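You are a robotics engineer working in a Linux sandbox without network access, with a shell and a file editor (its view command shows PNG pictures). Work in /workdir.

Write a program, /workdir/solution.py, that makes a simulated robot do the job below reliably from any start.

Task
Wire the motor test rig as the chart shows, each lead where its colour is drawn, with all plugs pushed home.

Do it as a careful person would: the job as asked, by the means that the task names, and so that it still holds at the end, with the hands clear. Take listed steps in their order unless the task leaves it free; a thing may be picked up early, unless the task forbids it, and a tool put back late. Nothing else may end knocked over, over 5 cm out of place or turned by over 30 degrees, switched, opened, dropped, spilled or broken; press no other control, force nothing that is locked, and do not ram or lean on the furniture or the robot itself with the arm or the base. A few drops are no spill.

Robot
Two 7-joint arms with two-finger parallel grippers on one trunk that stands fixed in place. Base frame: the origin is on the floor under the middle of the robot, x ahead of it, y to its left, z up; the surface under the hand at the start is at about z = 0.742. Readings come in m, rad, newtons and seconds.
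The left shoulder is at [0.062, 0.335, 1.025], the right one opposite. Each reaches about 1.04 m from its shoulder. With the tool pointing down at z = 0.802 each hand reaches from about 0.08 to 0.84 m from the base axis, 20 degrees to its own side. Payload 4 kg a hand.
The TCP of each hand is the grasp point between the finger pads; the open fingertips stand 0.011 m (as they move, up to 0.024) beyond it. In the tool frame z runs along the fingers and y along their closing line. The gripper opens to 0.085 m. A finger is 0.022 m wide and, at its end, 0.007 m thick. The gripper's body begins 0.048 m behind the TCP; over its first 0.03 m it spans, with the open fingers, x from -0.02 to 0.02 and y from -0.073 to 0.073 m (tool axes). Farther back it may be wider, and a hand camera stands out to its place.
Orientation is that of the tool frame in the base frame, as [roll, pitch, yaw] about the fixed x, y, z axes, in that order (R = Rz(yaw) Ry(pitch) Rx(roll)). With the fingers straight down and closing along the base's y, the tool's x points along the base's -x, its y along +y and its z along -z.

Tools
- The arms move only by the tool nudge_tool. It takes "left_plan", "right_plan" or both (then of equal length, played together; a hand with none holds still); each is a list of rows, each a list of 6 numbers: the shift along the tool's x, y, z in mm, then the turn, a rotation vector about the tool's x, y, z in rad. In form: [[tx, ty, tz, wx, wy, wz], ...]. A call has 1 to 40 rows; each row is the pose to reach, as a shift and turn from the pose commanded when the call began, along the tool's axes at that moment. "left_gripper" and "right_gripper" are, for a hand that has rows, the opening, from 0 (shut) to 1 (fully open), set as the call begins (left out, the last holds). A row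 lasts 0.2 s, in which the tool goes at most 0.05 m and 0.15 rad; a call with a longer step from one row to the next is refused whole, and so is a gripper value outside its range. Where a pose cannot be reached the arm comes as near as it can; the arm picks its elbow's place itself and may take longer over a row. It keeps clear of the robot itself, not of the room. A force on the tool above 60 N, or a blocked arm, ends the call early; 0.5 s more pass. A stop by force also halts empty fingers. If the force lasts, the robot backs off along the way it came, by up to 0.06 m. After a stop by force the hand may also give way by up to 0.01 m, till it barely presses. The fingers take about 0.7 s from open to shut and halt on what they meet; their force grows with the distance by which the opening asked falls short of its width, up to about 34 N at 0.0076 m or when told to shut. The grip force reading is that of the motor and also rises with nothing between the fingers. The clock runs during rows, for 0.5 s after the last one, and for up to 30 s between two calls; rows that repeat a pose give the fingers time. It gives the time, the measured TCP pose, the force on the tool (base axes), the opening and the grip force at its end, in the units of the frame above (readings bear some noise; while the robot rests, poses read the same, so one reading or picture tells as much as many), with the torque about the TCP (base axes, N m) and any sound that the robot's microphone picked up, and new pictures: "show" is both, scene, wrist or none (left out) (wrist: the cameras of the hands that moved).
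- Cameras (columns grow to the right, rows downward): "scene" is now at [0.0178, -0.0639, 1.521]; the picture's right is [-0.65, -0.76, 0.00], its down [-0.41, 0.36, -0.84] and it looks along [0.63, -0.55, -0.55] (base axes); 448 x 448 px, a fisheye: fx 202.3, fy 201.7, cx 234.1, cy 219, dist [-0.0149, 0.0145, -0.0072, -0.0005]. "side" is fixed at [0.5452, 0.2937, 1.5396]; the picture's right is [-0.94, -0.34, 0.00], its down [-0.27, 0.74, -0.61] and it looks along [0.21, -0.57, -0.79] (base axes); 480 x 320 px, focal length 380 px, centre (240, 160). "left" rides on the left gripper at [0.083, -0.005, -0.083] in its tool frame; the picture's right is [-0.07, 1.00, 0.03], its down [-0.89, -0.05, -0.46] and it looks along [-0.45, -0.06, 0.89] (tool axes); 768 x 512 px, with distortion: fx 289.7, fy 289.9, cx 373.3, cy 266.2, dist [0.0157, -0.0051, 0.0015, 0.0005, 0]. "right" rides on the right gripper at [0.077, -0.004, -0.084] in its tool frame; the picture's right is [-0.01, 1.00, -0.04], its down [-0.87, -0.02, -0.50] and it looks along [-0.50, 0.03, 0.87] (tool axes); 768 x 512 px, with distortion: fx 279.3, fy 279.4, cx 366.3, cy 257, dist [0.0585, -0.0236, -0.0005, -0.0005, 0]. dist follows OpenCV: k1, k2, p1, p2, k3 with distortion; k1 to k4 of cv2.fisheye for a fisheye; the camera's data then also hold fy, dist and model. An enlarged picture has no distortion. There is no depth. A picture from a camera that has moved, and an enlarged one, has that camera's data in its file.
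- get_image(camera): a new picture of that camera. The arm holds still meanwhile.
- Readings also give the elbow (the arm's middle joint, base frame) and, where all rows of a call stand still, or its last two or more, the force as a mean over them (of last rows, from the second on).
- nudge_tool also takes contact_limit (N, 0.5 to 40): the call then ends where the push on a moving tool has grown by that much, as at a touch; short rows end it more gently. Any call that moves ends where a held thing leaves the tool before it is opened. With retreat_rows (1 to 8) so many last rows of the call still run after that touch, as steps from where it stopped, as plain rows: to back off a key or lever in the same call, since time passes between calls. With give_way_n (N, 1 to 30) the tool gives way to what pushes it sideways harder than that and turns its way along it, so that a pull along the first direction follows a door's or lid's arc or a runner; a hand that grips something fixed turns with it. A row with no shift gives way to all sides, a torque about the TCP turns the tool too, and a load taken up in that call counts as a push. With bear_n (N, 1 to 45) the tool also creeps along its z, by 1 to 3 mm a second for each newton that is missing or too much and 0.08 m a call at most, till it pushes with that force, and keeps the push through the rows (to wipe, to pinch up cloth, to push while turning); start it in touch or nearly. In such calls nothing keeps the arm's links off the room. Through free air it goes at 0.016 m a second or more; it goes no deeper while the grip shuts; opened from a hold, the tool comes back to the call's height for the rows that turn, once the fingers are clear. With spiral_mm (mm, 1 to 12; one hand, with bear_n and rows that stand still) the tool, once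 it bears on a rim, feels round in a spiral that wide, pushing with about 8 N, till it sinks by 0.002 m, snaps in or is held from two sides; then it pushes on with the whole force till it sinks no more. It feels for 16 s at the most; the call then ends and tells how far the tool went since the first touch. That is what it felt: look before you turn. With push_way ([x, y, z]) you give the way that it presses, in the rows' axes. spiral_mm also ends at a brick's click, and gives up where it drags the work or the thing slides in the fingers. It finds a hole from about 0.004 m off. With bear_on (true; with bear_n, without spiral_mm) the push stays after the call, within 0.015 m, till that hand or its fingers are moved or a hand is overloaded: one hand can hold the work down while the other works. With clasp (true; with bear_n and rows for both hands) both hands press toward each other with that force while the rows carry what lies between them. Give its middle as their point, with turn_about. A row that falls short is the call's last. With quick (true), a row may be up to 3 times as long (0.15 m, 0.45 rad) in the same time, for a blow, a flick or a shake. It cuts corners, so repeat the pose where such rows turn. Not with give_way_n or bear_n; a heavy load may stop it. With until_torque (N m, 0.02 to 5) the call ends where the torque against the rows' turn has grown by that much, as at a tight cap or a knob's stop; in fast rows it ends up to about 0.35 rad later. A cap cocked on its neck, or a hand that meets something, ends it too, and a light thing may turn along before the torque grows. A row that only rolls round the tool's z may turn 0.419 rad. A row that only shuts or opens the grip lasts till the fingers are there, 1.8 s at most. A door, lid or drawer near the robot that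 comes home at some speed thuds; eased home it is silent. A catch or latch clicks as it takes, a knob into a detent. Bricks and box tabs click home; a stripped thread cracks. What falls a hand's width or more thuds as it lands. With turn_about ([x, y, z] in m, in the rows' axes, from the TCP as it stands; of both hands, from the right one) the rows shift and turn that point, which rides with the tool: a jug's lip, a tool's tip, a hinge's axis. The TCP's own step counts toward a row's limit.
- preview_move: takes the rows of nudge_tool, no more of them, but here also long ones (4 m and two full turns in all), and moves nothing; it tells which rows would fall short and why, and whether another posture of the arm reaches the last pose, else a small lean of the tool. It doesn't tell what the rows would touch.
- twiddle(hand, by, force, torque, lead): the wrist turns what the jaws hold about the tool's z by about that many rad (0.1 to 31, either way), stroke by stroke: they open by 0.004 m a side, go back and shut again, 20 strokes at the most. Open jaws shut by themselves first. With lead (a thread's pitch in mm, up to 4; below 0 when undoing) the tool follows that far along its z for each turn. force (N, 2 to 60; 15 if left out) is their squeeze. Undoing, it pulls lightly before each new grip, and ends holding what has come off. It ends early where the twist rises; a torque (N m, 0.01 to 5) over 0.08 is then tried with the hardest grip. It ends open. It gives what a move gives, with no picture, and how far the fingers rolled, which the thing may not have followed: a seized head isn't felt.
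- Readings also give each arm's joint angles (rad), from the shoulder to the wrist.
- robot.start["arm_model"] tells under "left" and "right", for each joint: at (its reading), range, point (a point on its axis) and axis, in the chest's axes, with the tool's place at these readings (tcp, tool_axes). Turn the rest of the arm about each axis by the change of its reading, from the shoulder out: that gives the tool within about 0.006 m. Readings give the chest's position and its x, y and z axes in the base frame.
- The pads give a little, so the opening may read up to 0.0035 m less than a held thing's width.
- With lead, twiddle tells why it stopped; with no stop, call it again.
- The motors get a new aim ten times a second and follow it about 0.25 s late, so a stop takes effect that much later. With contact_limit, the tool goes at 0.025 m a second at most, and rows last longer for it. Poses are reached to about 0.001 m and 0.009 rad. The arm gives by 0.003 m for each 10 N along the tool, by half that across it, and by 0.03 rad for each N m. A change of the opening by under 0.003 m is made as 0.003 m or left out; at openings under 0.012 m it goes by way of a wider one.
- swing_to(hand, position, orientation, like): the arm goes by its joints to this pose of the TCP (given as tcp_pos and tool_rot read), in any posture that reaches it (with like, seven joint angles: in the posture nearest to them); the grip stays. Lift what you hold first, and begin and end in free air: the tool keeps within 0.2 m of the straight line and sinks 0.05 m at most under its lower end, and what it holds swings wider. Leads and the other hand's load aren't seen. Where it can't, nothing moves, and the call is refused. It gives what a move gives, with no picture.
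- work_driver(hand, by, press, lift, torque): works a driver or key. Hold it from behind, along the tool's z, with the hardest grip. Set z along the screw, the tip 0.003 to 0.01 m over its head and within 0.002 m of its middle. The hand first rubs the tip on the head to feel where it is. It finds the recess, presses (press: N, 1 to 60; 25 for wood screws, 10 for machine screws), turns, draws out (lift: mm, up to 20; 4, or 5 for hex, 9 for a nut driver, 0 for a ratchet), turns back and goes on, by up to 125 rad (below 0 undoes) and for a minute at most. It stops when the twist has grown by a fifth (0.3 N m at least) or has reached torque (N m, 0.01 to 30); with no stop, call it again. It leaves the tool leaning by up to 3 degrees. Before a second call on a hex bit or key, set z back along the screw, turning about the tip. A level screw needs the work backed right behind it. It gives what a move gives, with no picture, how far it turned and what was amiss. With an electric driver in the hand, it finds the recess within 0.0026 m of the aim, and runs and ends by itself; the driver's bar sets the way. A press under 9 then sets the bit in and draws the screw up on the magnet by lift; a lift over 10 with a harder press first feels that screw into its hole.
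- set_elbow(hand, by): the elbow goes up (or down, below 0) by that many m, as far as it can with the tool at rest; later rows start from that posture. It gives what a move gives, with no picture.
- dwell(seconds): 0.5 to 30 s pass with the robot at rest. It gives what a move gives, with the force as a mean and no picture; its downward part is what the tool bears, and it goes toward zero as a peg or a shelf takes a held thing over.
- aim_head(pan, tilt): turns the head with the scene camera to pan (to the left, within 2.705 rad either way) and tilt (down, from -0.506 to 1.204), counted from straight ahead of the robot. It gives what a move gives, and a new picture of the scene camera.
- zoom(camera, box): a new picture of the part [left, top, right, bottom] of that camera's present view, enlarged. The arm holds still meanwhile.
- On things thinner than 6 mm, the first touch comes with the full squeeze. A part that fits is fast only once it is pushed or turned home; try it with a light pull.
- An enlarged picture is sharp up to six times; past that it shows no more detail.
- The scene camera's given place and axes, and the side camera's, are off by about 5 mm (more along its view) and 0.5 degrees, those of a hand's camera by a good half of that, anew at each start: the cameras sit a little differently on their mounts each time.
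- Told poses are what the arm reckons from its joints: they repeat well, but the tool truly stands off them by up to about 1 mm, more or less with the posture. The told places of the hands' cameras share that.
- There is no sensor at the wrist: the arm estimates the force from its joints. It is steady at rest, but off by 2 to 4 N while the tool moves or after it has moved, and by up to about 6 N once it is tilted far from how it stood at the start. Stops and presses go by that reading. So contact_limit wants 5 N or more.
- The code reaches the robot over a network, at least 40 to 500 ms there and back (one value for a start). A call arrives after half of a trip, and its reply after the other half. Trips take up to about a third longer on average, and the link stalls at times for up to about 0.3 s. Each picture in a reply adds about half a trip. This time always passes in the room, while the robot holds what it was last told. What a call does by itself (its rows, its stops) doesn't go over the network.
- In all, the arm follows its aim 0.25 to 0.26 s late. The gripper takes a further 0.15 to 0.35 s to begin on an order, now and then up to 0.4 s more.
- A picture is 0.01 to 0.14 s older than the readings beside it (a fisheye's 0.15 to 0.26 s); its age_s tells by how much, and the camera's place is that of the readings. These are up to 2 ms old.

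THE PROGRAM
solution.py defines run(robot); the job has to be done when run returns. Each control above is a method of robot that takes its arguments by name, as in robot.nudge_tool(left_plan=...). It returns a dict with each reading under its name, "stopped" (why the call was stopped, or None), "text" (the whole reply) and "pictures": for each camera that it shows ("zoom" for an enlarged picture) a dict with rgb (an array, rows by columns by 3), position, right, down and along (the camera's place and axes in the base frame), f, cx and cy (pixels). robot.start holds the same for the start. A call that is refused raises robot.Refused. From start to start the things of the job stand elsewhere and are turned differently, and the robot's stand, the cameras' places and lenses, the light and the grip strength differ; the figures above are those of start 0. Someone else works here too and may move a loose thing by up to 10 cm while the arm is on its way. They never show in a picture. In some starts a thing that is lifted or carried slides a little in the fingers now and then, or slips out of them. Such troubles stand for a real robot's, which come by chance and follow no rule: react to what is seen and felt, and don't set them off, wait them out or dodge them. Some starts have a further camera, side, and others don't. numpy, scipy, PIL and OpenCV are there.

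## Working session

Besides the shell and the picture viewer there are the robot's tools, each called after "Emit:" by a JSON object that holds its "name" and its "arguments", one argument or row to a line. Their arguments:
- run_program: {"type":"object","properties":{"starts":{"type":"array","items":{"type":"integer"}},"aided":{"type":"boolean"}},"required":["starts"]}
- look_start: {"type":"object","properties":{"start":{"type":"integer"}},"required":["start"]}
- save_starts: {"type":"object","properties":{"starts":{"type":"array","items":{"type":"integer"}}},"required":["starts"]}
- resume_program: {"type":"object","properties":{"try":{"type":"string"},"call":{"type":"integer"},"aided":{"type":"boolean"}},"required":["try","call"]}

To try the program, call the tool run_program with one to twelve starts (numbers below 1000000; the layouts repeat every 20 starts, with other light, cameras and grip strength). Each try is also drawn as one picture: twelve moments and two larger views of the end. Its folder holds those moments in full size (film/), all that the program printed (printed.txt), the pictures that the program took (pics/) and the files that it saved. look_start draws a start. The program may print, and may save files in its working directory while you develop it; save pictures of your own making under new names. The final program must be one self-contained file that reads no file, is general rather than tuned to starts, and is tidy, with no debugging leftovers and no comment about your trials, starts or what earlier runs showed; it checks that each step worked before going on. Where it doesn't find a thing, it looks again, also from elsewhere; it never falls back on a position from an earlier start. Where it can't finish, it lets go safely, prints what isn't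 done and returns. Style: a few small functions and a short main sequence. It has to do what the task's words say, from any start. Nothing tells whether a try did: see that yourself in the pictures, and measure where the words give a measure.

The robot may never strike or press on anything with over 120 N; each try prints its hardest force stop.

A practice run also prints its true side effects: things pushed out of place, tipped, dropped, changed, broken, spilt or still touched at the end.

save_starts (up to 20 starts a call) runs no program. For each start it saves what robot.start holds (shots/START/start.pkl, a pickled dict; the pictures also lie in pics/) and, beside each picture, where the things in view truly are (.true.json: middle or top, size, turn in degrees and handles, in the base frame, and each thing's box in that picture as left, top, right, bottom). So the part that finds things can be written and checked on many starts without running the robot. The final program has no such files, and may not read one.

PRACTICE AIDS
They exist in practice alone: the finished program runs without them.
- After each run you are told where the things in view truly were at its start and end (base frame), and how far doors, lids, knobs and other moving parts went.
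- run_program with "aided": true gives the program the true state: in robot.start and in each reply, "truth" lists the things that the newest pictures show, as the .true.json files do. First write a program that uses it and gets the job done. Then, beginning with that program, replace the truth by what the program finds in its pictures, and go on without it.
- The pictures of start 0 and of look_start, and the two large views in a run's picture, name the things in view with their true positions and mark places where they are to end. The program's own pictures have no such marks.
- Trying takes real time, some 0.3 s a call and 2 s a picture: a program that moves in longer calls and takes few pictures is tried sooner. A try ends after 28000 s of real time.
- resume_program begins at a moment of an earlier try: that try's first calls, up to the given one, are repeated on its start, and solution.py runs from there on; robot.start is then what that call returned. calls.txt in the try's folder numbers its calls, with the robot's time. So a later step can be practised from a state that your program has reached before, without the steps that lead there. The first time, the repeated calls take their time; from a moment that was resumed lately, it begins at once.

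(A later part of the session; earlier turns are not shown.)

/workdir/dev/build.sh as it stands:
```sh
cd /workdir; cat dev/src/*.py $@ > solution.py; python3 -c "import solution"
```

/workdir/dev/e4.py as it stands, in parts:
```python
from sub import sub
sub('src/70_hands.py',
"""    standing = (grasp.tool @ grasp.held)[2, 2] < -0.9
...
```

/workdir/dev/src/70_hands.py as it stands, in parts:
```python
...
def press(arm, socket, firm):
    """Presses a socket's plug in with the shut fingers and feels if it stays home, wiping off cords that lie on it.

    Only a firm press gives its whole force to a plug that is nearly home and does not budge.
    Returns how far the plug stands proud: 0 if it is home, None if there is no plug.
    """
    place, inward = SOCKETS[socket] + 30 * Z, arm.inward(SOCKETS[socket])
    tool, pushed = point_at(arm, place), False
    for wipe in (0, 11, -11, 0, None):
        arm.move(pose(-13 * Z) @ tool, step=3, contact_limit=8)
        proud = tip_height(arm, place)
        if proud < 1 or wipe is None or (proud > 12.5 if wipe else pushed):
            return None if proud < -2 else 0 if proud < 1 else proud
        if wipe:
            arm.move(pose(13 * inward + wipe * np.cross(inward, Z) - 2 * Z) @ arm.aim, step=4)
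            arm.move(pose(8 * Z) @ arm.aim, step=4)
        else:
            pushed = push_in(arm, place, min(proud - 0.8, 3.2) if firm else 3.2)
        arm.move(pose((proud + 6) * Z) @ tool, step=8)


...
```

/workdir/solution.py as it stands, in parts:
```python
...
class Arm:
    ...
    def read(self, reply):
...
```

```bash
cd /workdir; grep -H "passed its limit" runs/*/log.txt runs/*/printed.txt 2>/dev/null | grep -v "limit at 6[0-9] N" | sed 's/the force on the tool passed its limit//; s/(the readings are from after the//' | cut -c1-260; echo; grep -h "passed its limit" runs/*/log.txt | wc -l; ls -d runs/*/log.txt | wc -l; grep -h -B3 -A1 "PRESS . None" runs/04[45]_*/log.txt | cut -c1-220 | head -60
```

```text
runs/014_start14/log.txt:[746 1510s]   play {'bear_n': 45}  at 77 N    at [-76.    3.   97.1] d [-0.7  4.4 -0.5] F [ 0.4 -2.3  7.4] w 0.0
runs/014_start14/log.txt:[751 1516s]   play {'bear_n': 45}  at 99 N    at [-76.8   3.1  97.6] d [-1.9  5.1  0.1] F [-0.2  0.3  7.2] w 0.0
runs/014_start7/log.txt:[1064 2156s]   play {'bear_n': 45}  at 88 N    at [224.8   3.5  96.8] d [  5.1   5.1 -10.3] F [-2.1 -3.1  4.6] w 0.0
runs/017_start107/log.txt:[646 1464s]   play {'bear_n': 36}  at 907 N   at [-200.    72.9   61.3] d [ 20.   74.1 -46.6] F [ 19.3 -18.4  10.8] w 0.0
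runs/017_start107/log.txt:[648 1465s]   play {}  at 191 N   at [-254.6  146.7   28.3] d [-34.6 146.7 -84.6] F [-1.1 -2.9  7.4] w 0.0
runs/017_start107/log.txt:[1301 2824s]   play {'bear_n': 36}  at 94 N    at [113.5   1.3  95. ] d [ 0.1  2.9 -0.6] F [-0.8 -1.4 -1.3] w 0.0
runs/019_start108/log.txt:[738 1474s]   play {}  at 182 N   at [118.6 166.8  37. ] d [-5.3  1.7  6.9] F [ 0.9 -1.9  3.6] w 0.0
runs/019_start113/log.txt:[599 1364s]   play {}  at 81 N    at [-12.   -0.1  96.1] d [ 1.3  3.8 18.8] F [0.8 1.4 2.1] w 0.0
runs/024_start202/log.txt:[2207 4422s]   play {}  at 385 N   at [-117.2   70.1  203. ] d [-2.2 70.1 89.3] F [ 0.4  2.2 29.1] w 5.2
runs/024_start214/log.txt:[342 711s]   play {}  at 89 N    at [-75.5   0.3  94.9] d [ 0.4  6.1 25.5] F [0.9 1.2 1.1] w 0.0
runs/024_start214/log.txt:[838 1662s]   play {}  at 72 N    at [-73.8  -0.7  95.9] d [ 0.9  6.1 29.4] F [ 2.3 -0.3  5.6] w 0.0
runs/027_start202/log.txt:[29 525s]   play {}  at 82 N    at [-13.6   0.7  96.1] d [-3.2  4.9 23.9] F [-0.1 -1.1  0.2] w 0.0
runs/027_start202/log.txt:[54 574s]   play {}  at 92 N    at [-13.5   0.3  96.1] d [-2.5  4.6 23.6] F [ 0.6 -2.   5. ] w 0.0
runs/027_start202/log.txt:[69 594s]   play {}  at 110 N   at [-11.6   3.4  96.5] d [-1.3  7.3 24.5] F [-1.2 -1.9  4.9] w 0.0
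runs/028_start202/log.txt:[11 498s]   play {}  at 73 N    at [-12.9  -0.   95.7] d [ 0.4  6.1 28.3] F [-0.6 -2.8  3.8] w 0.0
runs/029_start314/log.txt:[870 1639s]   play {}  at 78 N    at [220.   -1.5  97.6] d [ 2.3  4.4 29.1] F [ 0.4 -3.4  5.4] w 0.0
runs/030_start314/log.txt:[332 682s]   play {}  at 80 N    at [219.3  -2.   96.3] d [-0.1  2.7 22.7] F [ 0.6 -0.3 -0.3] w 0.0
runs/032_start307/log.txt:[46 400s]   play {}  at 70 N    at [-219.1   -0.6   96. ] d [-0.7  4.2 26.4] F [-0.3 -1.4  2.3] w 0.0
runs/033_start307/log.txt:[96 476s]   play {}  at 93 N    at [-220.4   -1.1   95.7] d [-4.7  3.4 28.5] F [ 0.3 -2.1  4.2] w 0.0
runs/034_start307/log.txt:[73 429s]   play {}  at 80 N    at [-219.4    0.2   95.7] d [-3.2  4.4 25.2] F [ 1.1  0.2 -0.3] w 0.0
runs/034_start307/log.txt:[122 486s]   play {}  at 89 N    at [-219.2    1.2   97. ] d [-2.2  4.2 21.8] F [ 0.5 -0.6 -1. ] w 0.0
runs/034_start307/log.txt:[136 502s]   play {}  at 86 N    at [-220.6    0.4   96.2] d [-3.1  4.5 24.4] F [-0.7 -0.4 -0.9] w 0.0
runs/034_start307/log.txt:[257 648s]   play {}  at 94 N    at [-217.4   -1.    96.2] d [-0.9  5.3 51.4] F [-0.8  0.2 -1.2] w 0.0
runs/038_start500/log.txt:[682 1433s]   play {}  at 72 N    at [50.  15.2 65. ] d [-100.7  -33.8  -40.8] F [-7.4  4.2 -2.7] w 58.8
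runs/038_start514/log.txt:[554 1202s]   play {}  at 79 N    at [301.3 -75.8 175.9] d [-119.1   -2.3  -14.5] F [-23.6   5.8  -9.1] w 0.0
runs/038_start514/log.txt:[998 2192s]   STOPPED swing_to stopped (right hand):  at 70 N  stop); the commanded pose is now the measured one [[-0.02958870141275233, 0.999036853241135, 0.032401768697980726, -7.314203718166482], [0.7117038725487391, -0.00170476326

76
160
[757 1536s]  laid [-87.5 171.3   8.7] pin [-0.9  0.4 -0. ]
[757 1536s]  left [-87.5 171.3   8.7]
[760 1546s]   swing [1. 0.] [ 0.5  0.1  0.9  0.  -0.6  0.1  0.5]  z 170 lift 0
[764 1554s]  PRESS 2 None h -13.0 False
[773 1571s]   scan [-87. 171.   9.] red 1.16
--
[601 1235s]   play {'contact_limit': 14} TOUCH  at [-52.1  52.8 115.2] d [-43.4  14.1  -9.8] F [-4.  -2.1 -2.3] w 12.4
[602 1236s] SETBACK the hand was held up on its way < attempt advance put_aside lay_down travel
[606 1243s]  left [-85.5  74.6  44.9]
[611 1253s]  PRESS 5 None h -12.5 True
[620 1269s]   scan [-12.  97.   8.] orange 1.02
--
[555 1080s] SETBACK the pin did not find the socket < run wire_all wire try_plug attempt advance insert
[562 1097s]  laid [202.  170.5   8.6] pin [0.8 0.6 0. ]
[562 1097s]  left [202.  170.5   8.6]
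[567 1108s]  PRESS 8 None h -13.3 False
[573 1123s]   swing [1. 0.] [-0.3  0.  -0.4 -0.  -0.5  0.1  0.6]  z 99 lift 0
--
[264 542s] SETBACK there is no way to a pose < wire_all wire try_plug attempt advance insert travel
[270 554s]  laid [ 59.2 169.6  11.2] pin [ 0.5  0.9 -0.1]
[270 554s]  left [ 59.2 169.6  11.2]
[275 565s]  PRESS 3 None h -13.0 True
[284 584s]   scan [ 59. 170.  11.] orange 0.97
--
[654 1263s]  laid [-184.5  169.8   10.5] pin [-0.2  1.   0. ]
[654 1263s]  left [-184.5  169.8   10.5]
[656 1269s]   swing [1. 0.] [ 0.5 -0.3  0.5  1.3  0.7 -0.2 -1.5]  z 220 lift 70
[663 1285s]  PRESS 1 None h -13.7 True
[672 1303s]   scan [-185.  170.   10.] red 0.80
--
[758 1460s] SETBACK the plug has turned too far in the fingers < run wire_all wire try_plug attempt advance insert
[764 1472s]  laid [-26.7 171.2   7.9] pin [0.5 0.9 0. ]
[764 1472s]  left [-26.7 171.2   7.9]
[769 1482s]  PRESS 2 None h -12.9 True
[778 1501s]   scan [-27. 171.   8.] red 1.03
--
[238 503s]   REFUSED swing_to it found no way there; nothing moved
[245 518s]  laid [-73.2 170.6   7.2] pin [-0.9  0.3 -0. ]
[245 518s]  left [-73.2 170.6   7.2]
[250 529s]  PRESS 4 None h -13.2 True
[259 548s]   scan [-73. 171.   7.] blue 1.21 | black 0.96 | blue 0.06
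--
[174 445s]   swing [7. 1.] [ 0.2 -0.   0.3 -0.6 -0.1  0.6 -0.1] hold z 181 lift 70
[182 462s]  laid [-193.6  170.     8.9] pin [-0.2  1.   0. ]
[182 462s]  left [-193.6  170.     8.9]
[187 474s]  PRESS 0 None h -13.5 False
[194 494s]   swing [1. 0.] [ 0.6 -0.   0.9 -0.  -1.2  0.6  1. ]  z 159 lift 46
--
[347 880s]  laid [-189.7  170.4    9.6] pin [-0.8  0.6 -0. ]
[347 880s]  left [-189.7  170.4    9.6]
[349 888s]   swing [1. 0.] [-0.  -0.2 -0.1  0.9 -1.4 -0.4  1.5]  z 220 lift 70
[356 906s]  PRESS 0 None h -13.3 False
[366 928s]   scan [-190.  170.   10.] blue 0.97 | black 0.67
--
[427 1099s]   swing [6. 1.] [ 0.2  0.   0.3  0.  -0.3 -0.   0.2] hold z 125 lift 0
[432 1109s]  laid [-22.   45.2  51.4] pin [ 0.8  0.6 -0.1]
[432 1109s]  left [-22.   45.2  51.4]
[437 1120s]  PRESS 0 None h -14.3 False
[445 1139s]   swing [1. 0.] [ 0.4  0.1  0.6  0.  -0.5 -0.   0.4]  z 192 lift 0
--
```

```bash
cd /workdir; grep -B14 -A6 "limit at 907" runs/017_start107/log.txt | cut -c1-250; echo ......; grep -B22 -A6 "limit at 385" runs/024_start202/log.txt | cut -c1-250;  echo ......; grep -B6 -A3 "limit at 182" runs/019_start108/log.txt | cut -c1-250
```

```text
[605 1339s] INSPECT right black 0.92 at [-46.2 204.5   8.2] pin [1.  0.2 0.1] sl [-0.2  1.  -0.1]  moved 26
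[605 1339s]  plan 3.5 grasp 1.0 o21 sq1 slant -89.4 z [ 0.1  0.1 -1. ] socket 0 [0.9 0.3]
[614 1360s]  picked w 12.1 miss [0.1 0.  0.2] F [-2.1  0.6 -3.7]
[616 1364s]  in hand 0.47 d [-0.3  1.   0.7] tip(plug axes) [ 1.  -0.   0.3] slant -89.4 -90.2 w 12.1
[621 1389s]  in hand 0.54 d [-0.1  0.2  0.3] tip(plug axes) [ 0.2 -0.2  0.1] slant -90.2 -90.4 w 12.1
[623 1394s]   play {'contact_limit': 7} TOUCH  at [-213.3  -22.8   79.9] d [ 0.6  0.5 11.9] F [-1.5 -5.3 -0.5] w 12.1
[624 1411s]   play {'bear_n': 16, 'spiral_mm': 3}   at [-213.3  -25.5   77.8] d [ 0.  -2.7 -2.1] F [ 0.2 -2.1  4.2] w 12.1
[626 1413s]  in hand 0.51 d [ 0.5 -0.4  0.7] tip(plug axes) [-0.3 -2.2 -0.5] slant -90.4 -87.8 w 12.1
[628 1416s]   play {'contact_limit': 7} TOUCH  at [-212.2  -22.7   80.3] d [-0.4 -1.7  7.5] F [ 0.2 -3.8  0.5] w 12.1
[629 1434s]   play {'bear_n': 16, 'spiral_mm': 5}   at [-209.2  -24.4   78.2] d [ 3.  -1.7 -2.1] F [-2.  -3.9  7.9] w 12.1
[634 1442s]   swing [6. 1.] [ 0.3  0.  -0.2 -0.2 -0.4  0.1  0.3] 
[641 1456s]   play {'contact_limit': 8} TOUCH  at [-221.     0.1  107.8] d [-1.   0.1 27. ] F [ 0.2 -1.9 -1.1] w 0.0
[642 1458s]   play {'bear_n': 25}   at [-223.5    2.6  107.3] d [-3.2  3.5 -0.5] F [ 0.9 -3.9 25.1] w 0.0
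[645 1462s]   play {'contact_limit': 8} TOUCH  at [-221.1    0.3  107.9] d [-1.1  0.3 27.1] F [-0.5 -1.2  0. ] w 0.0
[646 1464s]   play {'bear_n': 36} the force on the tool passed its limit at 907 N (the readings are from after the  at [-200.    72.9   61.3] d [ 20.   74.1 -46.6] F [ 19.3 -18.4  10.8] w 0.0
[647 1464s]   play {} the arm was blocked  at [-253.1  146.4   37.9] d [-53.1  73.5 -56.6] F [  4.1 -11.3  -3.2] w 0.0
[648 1465s]   play {} the force on the tool passed its limit at 191 N (the readings are from after the  at [-254.6  146.7   28.3] d [-34.6 146.7 -84.6] F [-1.1 -2.9  7.4] w 0.0
[649 1466s]   play {'contact_limit': 8} TOUCH  at [-254.8  146.6   28.8] d [-34.8 146.6 -52. ] F [-0.5 -0.1 -0.3] w 0.0
[649 1466s]  PRESS 0 None h -96.5 False
[656 1475s] SURVEY [-141.  110.    0.] 
[662 1487s] SURVEY [-391.  110.    0.] 
......
[2138 4280s]   swing [1. 0.] [ 0.4 -0.   0.7  0.   0.1  0.4 -0.3] 
[2142 4285s]   scan [-299.  144.    6.] red 1.26
[2142 4285s] INSPECT right red 1.26 at [-281.1  150.2    6.2] pin [ 0.4 -0.9 -0.1] sl [ 0.9  0.4 -0.1]  moved 19
[2142 4285s]  plan 6.0 grasp 0.8 o20 sq1 slant -98.6 z [-0.1  0.2 -1. ] socket None None
[2146 4297s]   swing [1. 0.] [-0.6  0.2 -0.7  0.9  1.3 -0.8 -0.6] 
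[2152 4310s]  picked w 12.0 miss [-0.3  0.  -0.4] F [ 0.   1.2 -0.7]
[2160 4333s]  laid [-30.4 185.6   8.2] pin [-0.9  0.3  0. ]
[2167 4344s]   scan [-30. 186.   8.] red 1.05 | orange 0.62
[2167 4344s] INSPECT right red 1.05 at [-31.9 185.8   7.1] pin [-1.   0.3  0. ] sl [-0.2 -0.9  0.4]  moved 2
[2167 4344s]  plan 6.1 grasp 2.4 o21 sq1 slant 50.4 z [-0.7 -0.  -0.7] socket 2 [0.2 1. ]
[2176 4362s]  picked w 12.4 miss [-0.1  0.  -0.3] F [ 0.   1.3 -1.2]
[2178 4365s]  in hand 1.12 d [ 0.  -0.2  0.1] tip(plug axes) [ 0.1 -0.8  0.1] slant 50.4 49.3 w 12.0
[2182 4377s]  in hand 1.02 d [ 0.7  0.3 -0.2] tip(plug axes) [-0.5  3.7  0.2] slant 49.3 54.6 w 12.0
[2184 4380s]   play {'contact_limit': 7} TOUCH  at [-90.4  -0.4  88.6] d [ 0.2  0.6 16.6] F [-0.6 -0.3  1.1] w 12.0
[2185 4386s]   play {'bear_n': 16, 'spiral_mm': 3} SANK  at [-85.6  -1.5  82.5] d [ 4.8 -1.1 -6.1] F [-1.2 -0.8  0.6] w 12.0
[2187 4387s]  in hand 1.02 d [-0.9 -0.4  0.4] tip(plug axes) [ 0.4 -0.7 -0.5] slant 54.6 55.0 w 12.0
[2189 4391s]   play {'contact_limit': 7} TOUCH  at [-89.6  -1.4  88.4] d [ 0.1  0.  17.1] F [-1.9  0.   0.7] w 12.0
[2190 4396s]   play {'bear_n': 16, 'spiral_mm': 5} SANK  at [-86.1  -2.2  82.2] d [ 3.5 -0.8 -6.2] F [-1.8  0.3  0.2] w 12.0
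[2198 4409s]   play {'contact_limit': 8} TOUCH  at [-115.3    1.1  107.8] d [-0.3  1.1 27. ] F [0.9 0.9 2.5] w 0.0
[2200 4412s]   pushed 13.7 F 16.1 in 0 False
[2202 4415s]   play {'contact_limit': 8} TOUCH  at [-114.7   -0.3  107.7] d [ 0.3 -0.3 26.9] F [-0.4 -0.7  2.7] w 0.0
[2205 4419s]   play {'contact_limit': 8} TOUCH  at [-114.9    0.   107.7] d [ 0.1  0.  26.9] F [0.7 0.3 1.9] w 0.0
[2207 4422s]   play {} the force on the tool passed its limit at 385 N (the readings are from after the  at [-117.2   70.1  203. ] d [-2.2 70.1 89.3] F [ 0.4  2.2 29.1] w 5.2
[2208 4430s]  PRESS 2 None h -29.8 False
[2212 4442s]   swing [15.  3.] [-0.  0. -0. -0.  0.  0. -0.] 
[2218 4447s]   scan [-115.    0.   40.] yellow 0.14 | yellow 0.13 | red 0.12 | yellow 0.12
[2221 4457s]   swing [1. 1.] [-0.1  0.1 -0.6 -0.   0.6 -0.1 -0.1] 
[2225 4462s] SURVEY [-183.  110.    0.] red 0.62 [-137   68   49]
[2231 4470s]   scan [-137.   68.   49.] red 0.91 | red 0.13 | red 0.10 | orange 0.10 | yellow 0.09 | orange 0.08
......
[719 1443s]   swing [1. 0.] [-0.3  0.3 -0.9 -0.   0.8  0.1 -0.5] 
[725 1451s] SURVEY [178. 110.   0.] blue 0.69 [124 153   6]
[731 1461s]   scan [124. 153.   6.] blue 0.67
[731 1461s] INSPECT right blue 0.67 at [124.3 153.1   7.4] pin [-0.6  0.8 -0.1] sl [-0.8 -0.6  0. ]  moved 2
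[731 1461s]  plan 4.6 grasp 2.0 o57 sq0 slant 57.7 z [ 0.1  0.  -1. ] socket None None
[737 1472s]   play {'contact_limit': 8} TOUCH  at [123.8 165.2  30.1] d [ 0.6 -0.2  4.9] F [ 1.8 -2.7  2.3] w 57.3
[738 1474s]   play {} the force on the tool passed its limit at 182 N (the readings are from after the  at [118.6 166.8  37. ] d [-5.3  1.7  6.9] F [ 0.9 -1.9  3.6] w 0.0
[742 1480s] SETBACK the fingers missed the plug < <genexpr> wire_all wire attempt advance pick
[748 1488s]   scan [124. 153.   7.] blue 0.62
[748 1488s] INSPECT right blue 0.62 at [123.5 150.5   7.1] pin [-0.7  0.8 -0.1] sl [-0.7 -0.7 -0.1]  moved 3
```

```bash
cd /workdir; grep -H "pushed" runs/03[5-9]_*/log.txt runs/04*/log.txt | awk '{ split($8,a,":"); if (a[2]+0>9.5) print }' | sed 's/runs.//; s/.log.txt//' | cut -c1-220 | head -70; grep -h "pushed" runs/03[5-9]_*/log.txt runs/04*/log.txt | wc -l
```

```text
036_start407:[1090 2378s]   pushed 2.7 F 31.9 True -2:11.7 -1:9.8 2:9.0 6:8.9 6:7.9 7:6.5 10:6.2 12:5.6 16:5.0 17:4.9 20:4.1 23:4.0 25:2.9 29:2.9 32:2.7
036_start407:[1131 2453s]   pushed 0.2 F 18.5 True 0:10.9 4:10.9 7:10.8 6:9.0 5:6.8 9:6.2 11:5.6 14:5.5 17:5.0 19:4.6 22:4.1 18:1.9 18:0.2*
036_start417:[424 849s]   pushed -0.2 F 27.1 True -1:9.7 3:9.5 7:9.5 9:8.8 9:6.7 12:6.7 15:5.9 17:5.7 20:5.3 22:4.5 25:4.5 29:4.3 28:2.7 27:-0.2*
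036_start417:[940 1797s]   pushed -0.0 F 26.9 True 1:12.5 5:12.7 7:12.3 9:11.3 10:10.0 8:6.8 10:6.5 13:6.2 15:5.8 18:5.7 19:4.8 23:4.8 26:4.7 29:4.5 27:2.1 27:-0.0*
036_start427:[202 410s]   pushed -0.3 F 22.0 True 2:9.7 5:10.0 8:9.7 10:9.6 8:7.3 12:6.7 13:5.9 17:5.7 19:5.2 21:5.0 22:3.5 20:0.8* 22:-0.3
038_start514:[860 1862s]   pushed 12.0 F 15.9 False 1:13.1 2:13.0 6:12.9 9:12.8 11:12.0 13:12.0 16:12.0
038_start515:[1065 2278s]   pushed 0.0 F 13.3 True 1:12.2 4:12.1 7:11.5 8:11.2 5:6.5 7:5.7 9:4.8 11:4.3 10:2.1 12:0.9* 13:0.0
038_start516:[821 1629s]   pushed 1.1 F 32.0 True 2:11.9 5:11.7 8:11.6 8:11.1 9:9.5 10:8.4 14:7.3 14:6.6 16:6.2 18:5.0 20:5.0 22:3.8 24:3.8 26:2.4 28:2.3 28:1.1* 32:1.1
038_start516:[934 1836s]   pushed 12.8 F 16.6 False 2:13.1 5:13.0 8:12.9 11:12.9 14:12.9 17:12.8
038_start516:[1312 2561s]   pushed 0.1 F 19.9 True 2:11.7 4:11.3 7:11.3 9:10.8 9:9.6 9:6.8 11:6.7 14:6.5 15:5.8 18:5.8 21:5.0 22:4.9 23:3.4 20:0.1*
039_start601:[1269 2653s]   pushed 2.0 F 35.1 True -0:11.2 2:11.5 5:11.1 6:9.6 6:7.8 8:6.7 10:6.3 13:6.0 16:5.5 17:4.9 20:4.6 22:4.4 23:3.3 26:3.2 28:2.8 32:2.7 35:2.0
039_start604:[404 887s]   pushed -0.6 F 26.1 True 2:10.3 4:10.3 6:10.3 8:10.1 8:8.7 7:6.7 9:6.4 12:5.6 14:5.5 15:5.0 18:5.0 20:4.0 21:3.8 22:3.7 25:3.7 28:3.5 24:0.3* 26:-0.6
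039_start605:[858 1888s]   pushed 1.7 F 32.9 True 1:12.4 2:12.2 7:12.1 10:11.9 12:11.8 9:7.7 11:7.2 12:6.5 16:6.3 17:5.4 20:5.2 22:4.7 24:4.3 27:3.0 28:3.0 29:1.8* 33:1.7
039_start605:[990 2150s]   pushed 1.6 F 44.1 True -0:14.4 2:13.8 6:13.4 7:12.0 6:10.2 8:9.8 10:8.6 12:8.3 15:7.5 17:7.1 20:6.6 20:5.3 24:5.3 25:4.8 28:4.6 30:4.5 33:4.4 36:4.4 39:4.0 38:1.7 41:1.6 44:1.6
039_start605:[1738 3764s]   pushed 1.4 F 30.9 True 0:12.1 2:11.6 5:11.7 7:10.5 7:8.5 8:7.3 9:6.7 12:6.2 15:5.8 16:5.5 19:5.1 21:4.8 23:4.3 25:3.1 26:2.2 28:1.4* 31:1.4
039_start605:[2064 4403s]   pushed -0.1 F 27.2 True -0:11.9 1:10.4 4:10.3 6:9.6 6:8.0 8:6.7 10:6.4 12:6.2 15:5.7 16:5.4 19:4.8 21:4.7 25:4.2 24:1.8 25:0.8* 27:-0.1
039_start607:[587 1232s]   pushed 13.2 F 15.2 False 0:13.5 4:13.5 6:13.5 9:13.4 12:13.4 15:13.2
039_start607:[613 1274s]   pushed 12.5 F 16.4 False 0:13.2 3:13.0 6:12.9 10:12.8 13:12.7 16:12.5
039_start607:[642 1320s]   pushed 13.3 F 17.6 False 2:13.7 5:13.8 8:13.7 11:13.6 14:13.4 18:13.3
039_start607:[864 1767s]   pushed 13.0 F 16.1 False 2:14.0 5:14.0 6:13.5 10:13.1 13:13.1 16:13.0
039_start607:[893 1814s]   pushed 13.3 F 17.0 False 2:13.8 4:13.7 7:13.5 10:13.4 14:13.4 17:13.3
039_start607:[921 1860s]   pushed 13.3 F 15.8 False 3:13.8 6:13.5 9:13.4 12:13.3 16:13.3
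039_start607:[1208 2400s]   pushed 14.0 F 17.9 False 1:14.2 4:14.1 7:14.1 11:14.0 14:14.0 18:14.0
039_start607:[1271 2496s]   pushed 13.5 F 15.9 False -1:14.3 2:14.1 5:13.8 9:13.8 13:13.5 16:13.5
039_start607:[1300 2540s]   pushed 13.2 F 16.2 False -1:13.7 3:13.6 6:13.5 9:13.3 12:13.2 16:13.2
044_start712:[334 693s]   pushed -0.0 F 26.3 True 1:10.2 3:9.7 6:9.5 7:7.8 6:6.7 10:6.4 12:6.0 15:5.6 16:5.5 20:5.0 23:4.7 24:4.5 28:4.1 26:-0.0*
045_start715:[532 1072s]   pushed -0.0 F 12.1 True 2:12.3 4:12.0 8:11.7 4:7.0 5:6.4 7:5.8 9:4.9 9:3.1 9:0.8* 12:-0.0
045_start716:[948 1773s]   pushed 2.3 F 37.8 True -1:11.0 0:9.9 2:9.8 4:8.8 5:7.4 7:6.7 9:6.6 11:6.0 13:5.8 16:5.4 19:5.0 20:4.8 23:4.3 25:3.6 27:3.6 30:3.2 31:2.2 33:1.9 38:2.3
045_start716:[990 1865s]   pushed -0.0 F 28.4 True -1:12.1 1:12.0 3:11.6 5:11.4 6:8.9 9:8.8 9:6.7 12:6.2 13:5.8 16:5.5 18:4.3 20:4.3 21:3.1 22:1.9 25:1.4 26:0.4* 28:-0.0
045_start742:[447 1028s]   pushed 14.0 F 15.7 False 1:14.3 3:14.2 6:14.2 10:14.1 13:14.1 16:14.0
045_start742:[620 1387s]   pushed -0.1 F 21.5 True -2:11.5 -1:10.0 0:8.6 4:8.3 5:7.6 7:6.7 10:6.0 12:5.9 15:5.4 17:5.2 20:4.7 23:4.4 25:4.2 22:-0.1*
045_start742:[702 1562s]   pushed 13.6 F 17.4 False 0:14.1 4:13.8 7:13.8 10:13.7 14:13.6 17:13.6
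045_start742:[731 1618s]   pushed 13.6 F 17.6 False 2:14.0 4:13.8 8:13.8 11:13.7 14:13.7 18:13.6
045_start742:[762 1678s]   pushed 14.0 F 16.4 False 0:14.6 3:14.4 6:14.3 10:14.3 13:14.2 16:14.0
045_start762:[398 883s]   pushed -0.1 F 30.1 True 0:11.3 1:10.4 3:10.3 7:10.3 9:8.1 9:6.5 13:6.4 14:5.7 18:5.7 19:5.3 21:4.0 25:4.0 28:3.9 31:3.8 30:1.8 30:-0.1*
628
```

```bash
cd /workdir; cmp solution.py dev/old/solution045.py && echo same; cat > dev/t101.py <<'EOF'
import glob, re, sys
import numpy as np
num = r'[-\d.]+'
def vec(l, key):
    m = re.search(' ' + key + r' \[([^\]]*)\]', l); return np.array(m.group(1).split(), float)
rows = []
for f in sorted(glob.glob('runs/0[234]*/log.txt')):
    L = open(f).read().split('\n')
    for i, l in enumerate(L):
        if ' picked w' not in l: continue
        tries = []; felt = None; out = None; bad = False
        for m in L[i + 1:i + 60]:
            if ' picked w' in m or 'INSPECT' in m: break
            if "'contact_limit': 7}" in m: tries.append([vec(m, 'd')[2], None, None, ''])
            elif 'spiral_mm' in m and tries:
                d = vec(m, 'd'); tries[-1][1:] = [tries[-1][0] + d[2], np.hypot(*d[:2]), 'SANK' if 'SANK' in m else m.split('}')[1].split(' at ')[0].strip()[:18]]
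            elif 'SETBACK' in m and felt is None: bad = True
            elif "'contact_limit': 8}" in m and m.endswith('w 0.0') and felt is None: felt = vec(m, 'd')[2] - 13
            elif ' PRESS' in m: out = m.split('PRESS')[1].split()[1]; break
        if tries: rows.append((f[5:-8], l.split(']')[0][1:], tries, bad, felt, out))
print(len(rows))
for r in rows:
    t = r[2][-1]; depth = t[0] if t[1] is None else t[1]
    if not r[3] and (depth > 8.5 or (r[4] or 0) > 12.6 or r[5] == 'None'):
        print(r[0], r[1].split()[0], ' | '.join(f"{a:.1f}>{b if b is None else round(b,1)} s{c if c is None else round(c,1)} {d}" for a, b, c, d in r[2]), '=> felt', None if r[4] is None else round(r[4], 1), r[5])
EOF
python3 dev/t101.py
```

```text
same
863
024_start202 1604 17.4>9.7 s3.3 SANK | 16.3>9.3 s3.8 SANK => felt 6.6 3.0
024_start202 1770 16.5>15.5 s7.3  | 11.9>6.4 s4.6 SANK => felt 14.4 None
024_start202 2176 16.6>10.5 s4.9 SANK | 17.1>10.9 s3.6 SANK => felt 14.0 None
029_start305 147 19.7>8.8 s2.0  => felt None None
035_start305 143 17.8>-17.8 s2.7 the held thing lef => felt None None
036_start405 286 17.1>-12.8 s5.8 SANK => felt None None
036_start406 489 13.3>-1.6 s2.5  => felt None None
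036_start411 239 11.8>10.9 s3.3  | 6.6>6.5 s6.5  => felt None None
038_start514 835 6.1>None sNone  => felt 13.1 12.9
038_start515 1032 15.0>9.7 s7.0 SANK | 14.8>9.6 s5.6 SANK => felt 12.3 0
038_start516 782 15.4>9.0 s6.1 SANK | 15.0>9.1 s6.3 SANK => felt 11.9 2.2
038_start524 551 17.3>-5.9 s7.0 SANK => felt None None
039_start601 277 17.7>13.9 s0.9  | 8.1>-5.8 s10.7 SANK => felt -6.4 None
039_start601 935 9.2>5.1 s2.2  => felt None None
039_start601 1185 22.0>8.8 s3.4 SANK | 22.1>9.6 s2.7 SANK => felt 5.8 3.3
039_start604 311 10.9>10.3 s9.0 OUT => felt None None
039_start605 403 21.0>18.6 s0.2  | 13.9>7.2 s6.1  => felt None None
039_start607 559 17.8>11.3 s3.2 SANK | 16.7>10.5 s1.4 SANK => felt 13.5 13.5
039_start612 715 18.3>5.3 s4.9 SANK => felt None None
044_start722 466 12.7>8.7 s1.0  => felt 8.6 0
045_start715 498 16.7>11.0 s5.0 SANK | 16.3>10.5 s4.2 SANK => felt 12.3 0
045_start716 271 16.5>9.0 s4.2 SANK => felt 6.0 0
```

```bash
cd /workdir; awk -F'[][ ]' '$2>=410 && $2<=800' runs/045_start742/log.txt | grep -v -E "swing|scan \[" | cut -c1-190 | head -120
```

```text
[413 962s]    heard: snap
[413 962s]   pushed 1.6 F 37.4 True 3:8.6 5:7.9 5:5.5 8:5.6 11:5.6 15:5.6 18:5.5 21:5.1 24:4.9 26:4.7 29:4.4 31:2.6 32:2.2 34:1.8 37:1.6*
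[415 966s]   play {'contact_limit': 8} TOUCH  at [26.9 -0.9 96. ] d [-0.1 -0.9 15.2] F [0.6 1.1 1.6] w 0.0
[419 973s]   play {'contact_limit': 8} TOUCH  at [26.9 -0.1 96.6] d [-0.1 -0.1 15.8] F [-0.3  0.4  0.6] w 0.0
[423 980s]   play {'contact_limit': 8} TOUCH  at [26.9  0.2 96.9] d [-0.1  0.2 16.1] F [-0.2  0.5  1.1] w 0.0
[423 980s]  PRESS 5 3.1 h 3.1 True
[423 980s]  REJECT 5
[432 995s]    heard: pop
[434 1004s]  TWIST 1.7 ['fingers rolled: 1.693'] 18.8
[442 1020s]   play {'contact_limit': 8} TOUCH  at [ 27.1   0.  108.1] d [ 0.1  0.  27.3] F [-0.   1.3  0.8] w 0.0
[447 1028s]   pushed 14.0 F 15.7 False 1:14.3 3:14.2 6:14.2 10:14.1 13:14.1 16:14.0
[449 1031s]   play {'contact_limit': 8} TOUCH  at [ 26.6   0.  107.8] d [-0.4  0.  27. ] F [0.5 1.5 0.9] w 0.0
[449 1031s]  PRESS 5 14.0 h 14.0 False
[449 1031s]  REJECT 5
[456 1041s] INSPECT right orange 1.00 at [27.  0. 69.] pin [-0.  0. -1.] sl [-0.5 -0.9  0. ] PULL moved 249
[456 1041s]  plan 7.3 grasp 0.6 o20 sq1 slant -0.6 z [-0.  0. -1.] socket None None
[469 1076s] SETBACK the fingers missed the plug < wire_all wire try_plug attempt advance pick
[476 1090s]  PRESS 5 None h -13.3 False
[485 1111s] INSPECT right orange 1.23 at [ 11.5 161.4   5.1] pin [-0.7 -0.7  0. ] sl [-0.7  0.7  0.1]  moved 24
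[485 1111s]  plan 2.6 grasp 1.0 o20 sq1 slant -77.7 z [-0.2 -0.1 -1. ] socket 3 [-0.8  0.6]
[487 1119s]  CORD across 3 [0.3 1.  0. ]
[501 1144s] INSPECT right orange 1.21 at [ 11.5 161.4   5.8] pin [-0.7 -0.7  0. ] sl [-0.7  0.7  0. ]  moved 1
[501 1144s]  plan 2.6 grasp 0.9 o20 sq1 slant -80.7 z [-0.2 -0.1 -1. ] socket 3 [-0.8  0.6]
[507 1162s]  picked w 12.5 miss [-1.   0.   0.7] F [-1.   0.5 -1.6]
[509 1166s]  in hand 0.47 d [-0.7 -0.5 -0.1] tip(plug axes) [0.5 0.5 0.6] slant -80.7 -79.4 w 11.9
[514 1184s]  in hand 0.63 d [0.8 0.5 0.5] tip(plug axes) [-0.4  0.6 -0.7] slant -79.4 -79.4 w 11.9
[516 1189s]   play {'contact_limit': 7} TOUCH  at [-91.7 -14.8  92.9] d [ 0.6 -0.5 18.7] F [-0.1  1.7  4.6] w 11.9
[517 1194s]   play {'bear_n': 16, 'spiral_mm': 3} SANK  at [-92.2 -15.7  77.5] d [ -0.6  -0.8 -15.4] F [-0.5  2.   2.6] w 11.9
[526 1213s]   play {'contact_limit': 8} TOUCH  at [-75.6   0.8  99.8] d [-0.6  0.8 19. ] F [ 0.2 -0.1  1.5] w 0.0
[538 1231s]   pushed 2.4 F 33.8 True 2:6.0 4:6.0 7:5.9 10:5.8 13:5.8 16:5.6 19:5.2 21:4.6 24:4.4 26:4.2 28:2.5 30:2.5 34:2.4
[540 1235s]   play {'contact_limit': 8} TOUCH  at [-74.6  -0.1  96.4] d [ 0.4 -0.1 15.6] F [-0.3 -0.4 -0.8] w 0.0
[544 1243s]   play {'contact_limit': 8} TOUCH  at [-75.7  -0.7  97. ] d [-0.7 -0.7 16.2] F [-0.8 -1.  -0.4] w 0.0
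[548 1250s]   play {'contact_limit': 8} TOUCH  at [-74.6   0.7  97.1] d [ 0.4  0.7 16.3] F [-0.4 -0.1 -0.9] w 0.0
[548 1250s]  PRESS 3 3.3 h 3.3 False
[548 1250s]  REJECT 3
[557 1271s]  TWIST 1.7 ['fingers rolled: 1.693'] 25.1
[565 1287s]   play {'contact_limit': 8} TOUCH  at [-75.6   0.6 100.1] d [-0.6  0.6 19.3] F [-1.2  0.4 -0.2] w 0.0
[577 1305s]   pushed 2.2 F 30.8 True -0:6.3 2:6.3 6:6.2 8:6.3 12:5.8 13:5.7 16:5.3 18:4.6 21:4.7 24:4.1 24:2.4 28:2.4 31:2.2
[579 1309s]   play {'contact_limit': 8} TOUCH  at [-74.8   0.1  96.5] d [ 0.2  0.1 15.7] F [0.2 0.  1.3] w 0.0
[583 1316s]   play {'contact_limit': 8} TOUCH  at [-75.2  -0.4  96.8] d [-0.2 -0.4 16. ] F [-0.8  0.6  0.9] w 0.0
[587 1322s]   play {'contact_limit': 8} TOUCH  at [-75.2   0.4  97.3] d [-0.2  0.4 16.5] F [-0.6  0.5  1.1] w 0.0
[587 1322s]  PRESS 3 3.5 h 3.5 False
[587 1322s]  REJECT 3
[598 1348s]  TWIST -3.4 ['fingers rolled: -3.403'] 24.8
[607 1367s]   play {'contact_limit': 8} TOUCH  at [-75.3   0.7 105.3] d [-0.3  0.7 24.5] F [ 1.2 -0.4 -1.8] w 0.0
[620 1387s]    heard: snap
[620 1387s]   pushed -0.1 F 21.5 True -2:11.5 -1:10.0 0:8.6 4:8.3 5:7.6 7:6.7 10:6.0 12:5.9 15:5.4 17:5.2 20:4.7 23:4.4 25:4.2 22:-0.1*
[622 1392s]   play {'contact_limit': 8} TOUCH  at [-74.8  -0.5  93.8] d [ 0.2 -0.5 13. ] F [ 0.2  0.7 -0.8] w 0.0
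[622 1392s]  PRESS 3 0 h 0.0 True
[629 1401s] INSPECT right orange 1.05 at [ 66.8 -10.7  49.7] pin [-1.   0.1 -0.2] sl [ 0.1  1.  -0.1]  moved 42
[629 1401s]  plan 2.0 grasp 0.8 o20 sq1 slant 18.9 z [-0.9  0.  -0.5] socket 5 [0. 1.]
[642 1435s]  picked w 11.9 miss [-0.   0.  -0.2] F [-1.9 -0.7 -2.6]
[644 1437s]  in hand 0.81 d [-0.3  0.1  0.4] tip(plug axes) [ 0.1 -0.3  0.3] slant 18.9 20.1 w 11.9
[648 1447s]  in hand 0.78 d [-0.3  0.6  0.3] tip(plug axes) [0.6 1.  0.1] slant 20.1 19.0 w 11.9
[650 1452s]   play {'contact_limit': 7} TOUCH  at [17.2 -0.6 97. ] d [ 0.9 -1.1 11.9] F [-0.3  0.   1.5] w 11.9
[651 1466s]   play {'bear_n': 16, 'spiral_mm': 3} SANK  at [15.9  0.5 88.9] d [-1.2  1.1 -8.1] F [-1.1  1.1  0. ] w 11.9
[658 1481s]   play {'contact_limit': 8} TOUCH  at [27.8  1.5 99.1] d [ 0.8  1.5 18.3] F [-0.   1.2  0.7] w 0.0
[669 1498s]   pushed 2.1 F 31.8 True 1:5.3 4:5.3 7:5.4 10:5.4 13:5.3 17:5.2 20:4.9 22:4.5 25:4.1 25:2.1 28:2.1 32:2.1
[671 1502s]   play {'contact_limit': 8} TOUCH  at [26.5 -0.8 96. ] d [-0.5 -0.8 15.2] F [-0.  -0.5  0.1] w 0.0
[675 1508s]   play {'contact_limit': 8} TOUCH  at [26.9 -0.1 96.5] d [-0.1 -0.1 15.7] F [-0.8 -0.  -0.2] w 0.0
[679 1515s]   play {'contact_limit': 8} TOUCH  at [27.1  0.3 96.9] d [ 0.1  0.3 16.1] F [-0.4 -0.2 -0.3] w 0.0
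[679 1515s]  PRESS 5 3.1 h 3.1 False
[679 1515s]  REJECT 5
[689 1539s]  TWIST 1.7 ['fingers rolled: 1.693'] 18.8
[697 1554s]   play {'contact_limit': 8} TOUCH  at [ 26.7   0.5 107.9] d [-0.3  0.5 27.1] F [-0.4  0.1  0.5] w 0.0
[702 1562s]   pushed 13.6 F 17.4 False 0:14.1 4:13.8 7:13.8 10:13.7 14:13.6 17:13.6
[704 1565s]   play {'contact_limit': 8} TOUCH  at [ 26.9  -0.5 107.6] d [-0.1 -0.5 26.8] F [-1.  -0.2  0.9] w 0.0
[704 1565s]  PRESS 5 13.8 h 13.8 False
[704 1565s]  REJECT 5
[712 1580s] INSPECT right orange 1.00 at [27.   0.  68.8] pin [ 0. -0. -1.] sl [0.8 0.6 0. ] PULL moved 29
[712 1580s]  plan 4.4 grasp 0.7 o21 sq0 slant -1.4 z [-0. -0. -1.] socket None None
[720 1599s]   play {'contact_limit': 8} TOUCH  at [ 20.1  -5.  106.4] d [ 0.5 -0.5 21.7] F [-0.8 -0.4  1.3] w 20.8
[720 1599s] SETBACK something is in the way of the fingers < wire_all wire try_plug attempt advance pick
[726 1610s]   play {'contact_limit': 8} TOUCH  at [ 27.2  -0.2 107.8] d [ 0.2 -0.2 27. ] F [-0.5 -0.8  1.5] w 0.0
[731 1618s]   pushed 13.6 F 17.6 False 2:14.0 4:13.8 8:13.8 11:13.7 14:13.7 18:13.6
[733 1622s]   play {'contact_limit': 8} TOUCH  at [ 26.5   0.9 107.7] d [-0.5  0.9 26.9] F [-0.2 -1.   0.3] w 0.0
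[733 1622s]  PRESS 5 13.9 h 13.9 False
[733 1622s]  REJECT 5
[741 1637s] INSPECT right orange 1.00 at [27.   0.  68.9] pin [ 0. -0. -1.] sl [0.8 0.6 0. ] PULL moved 29
[741 1637s]  plan 6.3 grasp 0.9 o21 sq0 slant -12.0 z [ 0.1 -0.2 -1. ] socket None None
[752 1660s] SETBACK the fingers missed the plug < wire_all wire try_plug attempt advance pick
[757 1671s]   play {'contact_limit': 8} TOUCH  at [ 27.    1.7 108.4] d [ 0.   1.7 27.6] F [-0.9 -0.7  0.2] w 0.0
[762 1678s]   pushed 14.0 F 16.4 False 0:14.6 3:14.4 6:14.3 10:14.3 13:14.2 16:14.0
[764 1682s]   play {'contact_limit': 8} TOUCH  at [ 27.3  -0.4 108.4] d [ 0.3 -0.4 27.6] F [-0.7 -1.1 -0.1] w 0.0
[764 1682s]  PRESS 5 14.6 h 14.6 False
[764 1682s]  REJECT 5
[773 1703s] INSPECT right orange 1.00 at [27.   0.  69.6] pin [ 0. -0. -1.] sl [0.7 0.7 0. ] PULL moved 30
[773 1703s]  plan 7.5 grasp 0.7 o20 sq1 slant -27.7 z [-0.3  0.3 -0.9] socket None None
[781 1722s]  picked w 13.2 miss [-0.1  0.  -0.1] F [-2.4 -1.  -2.3]
[788 1745s]  laid [-196.1  208.4   15.1] pin [-0.9  0.3 -0.3]
[788 1745s]  left [-196.1  208.4   15.1]
[793 1757s]  PRESS 5 None h -13.1 False
```

```bash
cd /workdir/dev; python3 - <<'EOF'
p='src/70_hands.py'; s=open(p).read()
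old="""        if proud < 1 or wipe is None or (proud > 12.5 if wipe else pushed):
"""
new="""        if not 1 <= proud <= 12.7 or wipe is None or (pushed and not wipe):
"""
assert s.count(old)==1; s=s.replace(old,new)
old="""    Only a firm press gives its whole force to a plug that is nearly home and does not budge.
"""
new="""    A plug that stands so high that its pin rests on the rim of the hole is not loaded at all.
    Only a firm press gives its whole force to a plug that is nearly home and does not budge.
"""
assert s.count(old)==1; s=s.replace(old,new)
open(p,'w').write(s)
EOF
cd /workdir; sh dev/build.sh; diff solution.py dev/old/solution045.py; python3 -c "import ast;ast.parse(open('solution.py').read())"; cp solution.py dev/old/solution051.py; cp -r dev/src dev/old/src051
```

```text
1114d1113
<     A plug that stands so high that its pin rests on the rim of the hole is not loaded at all.
1123c1122
<         if not 1 <= proud <= 12.7 or wipe is None or (pushed and not wipe):
---
>         if proud < 1 or wipe is None or (proud > 12.5 if wipe else pushed):
```

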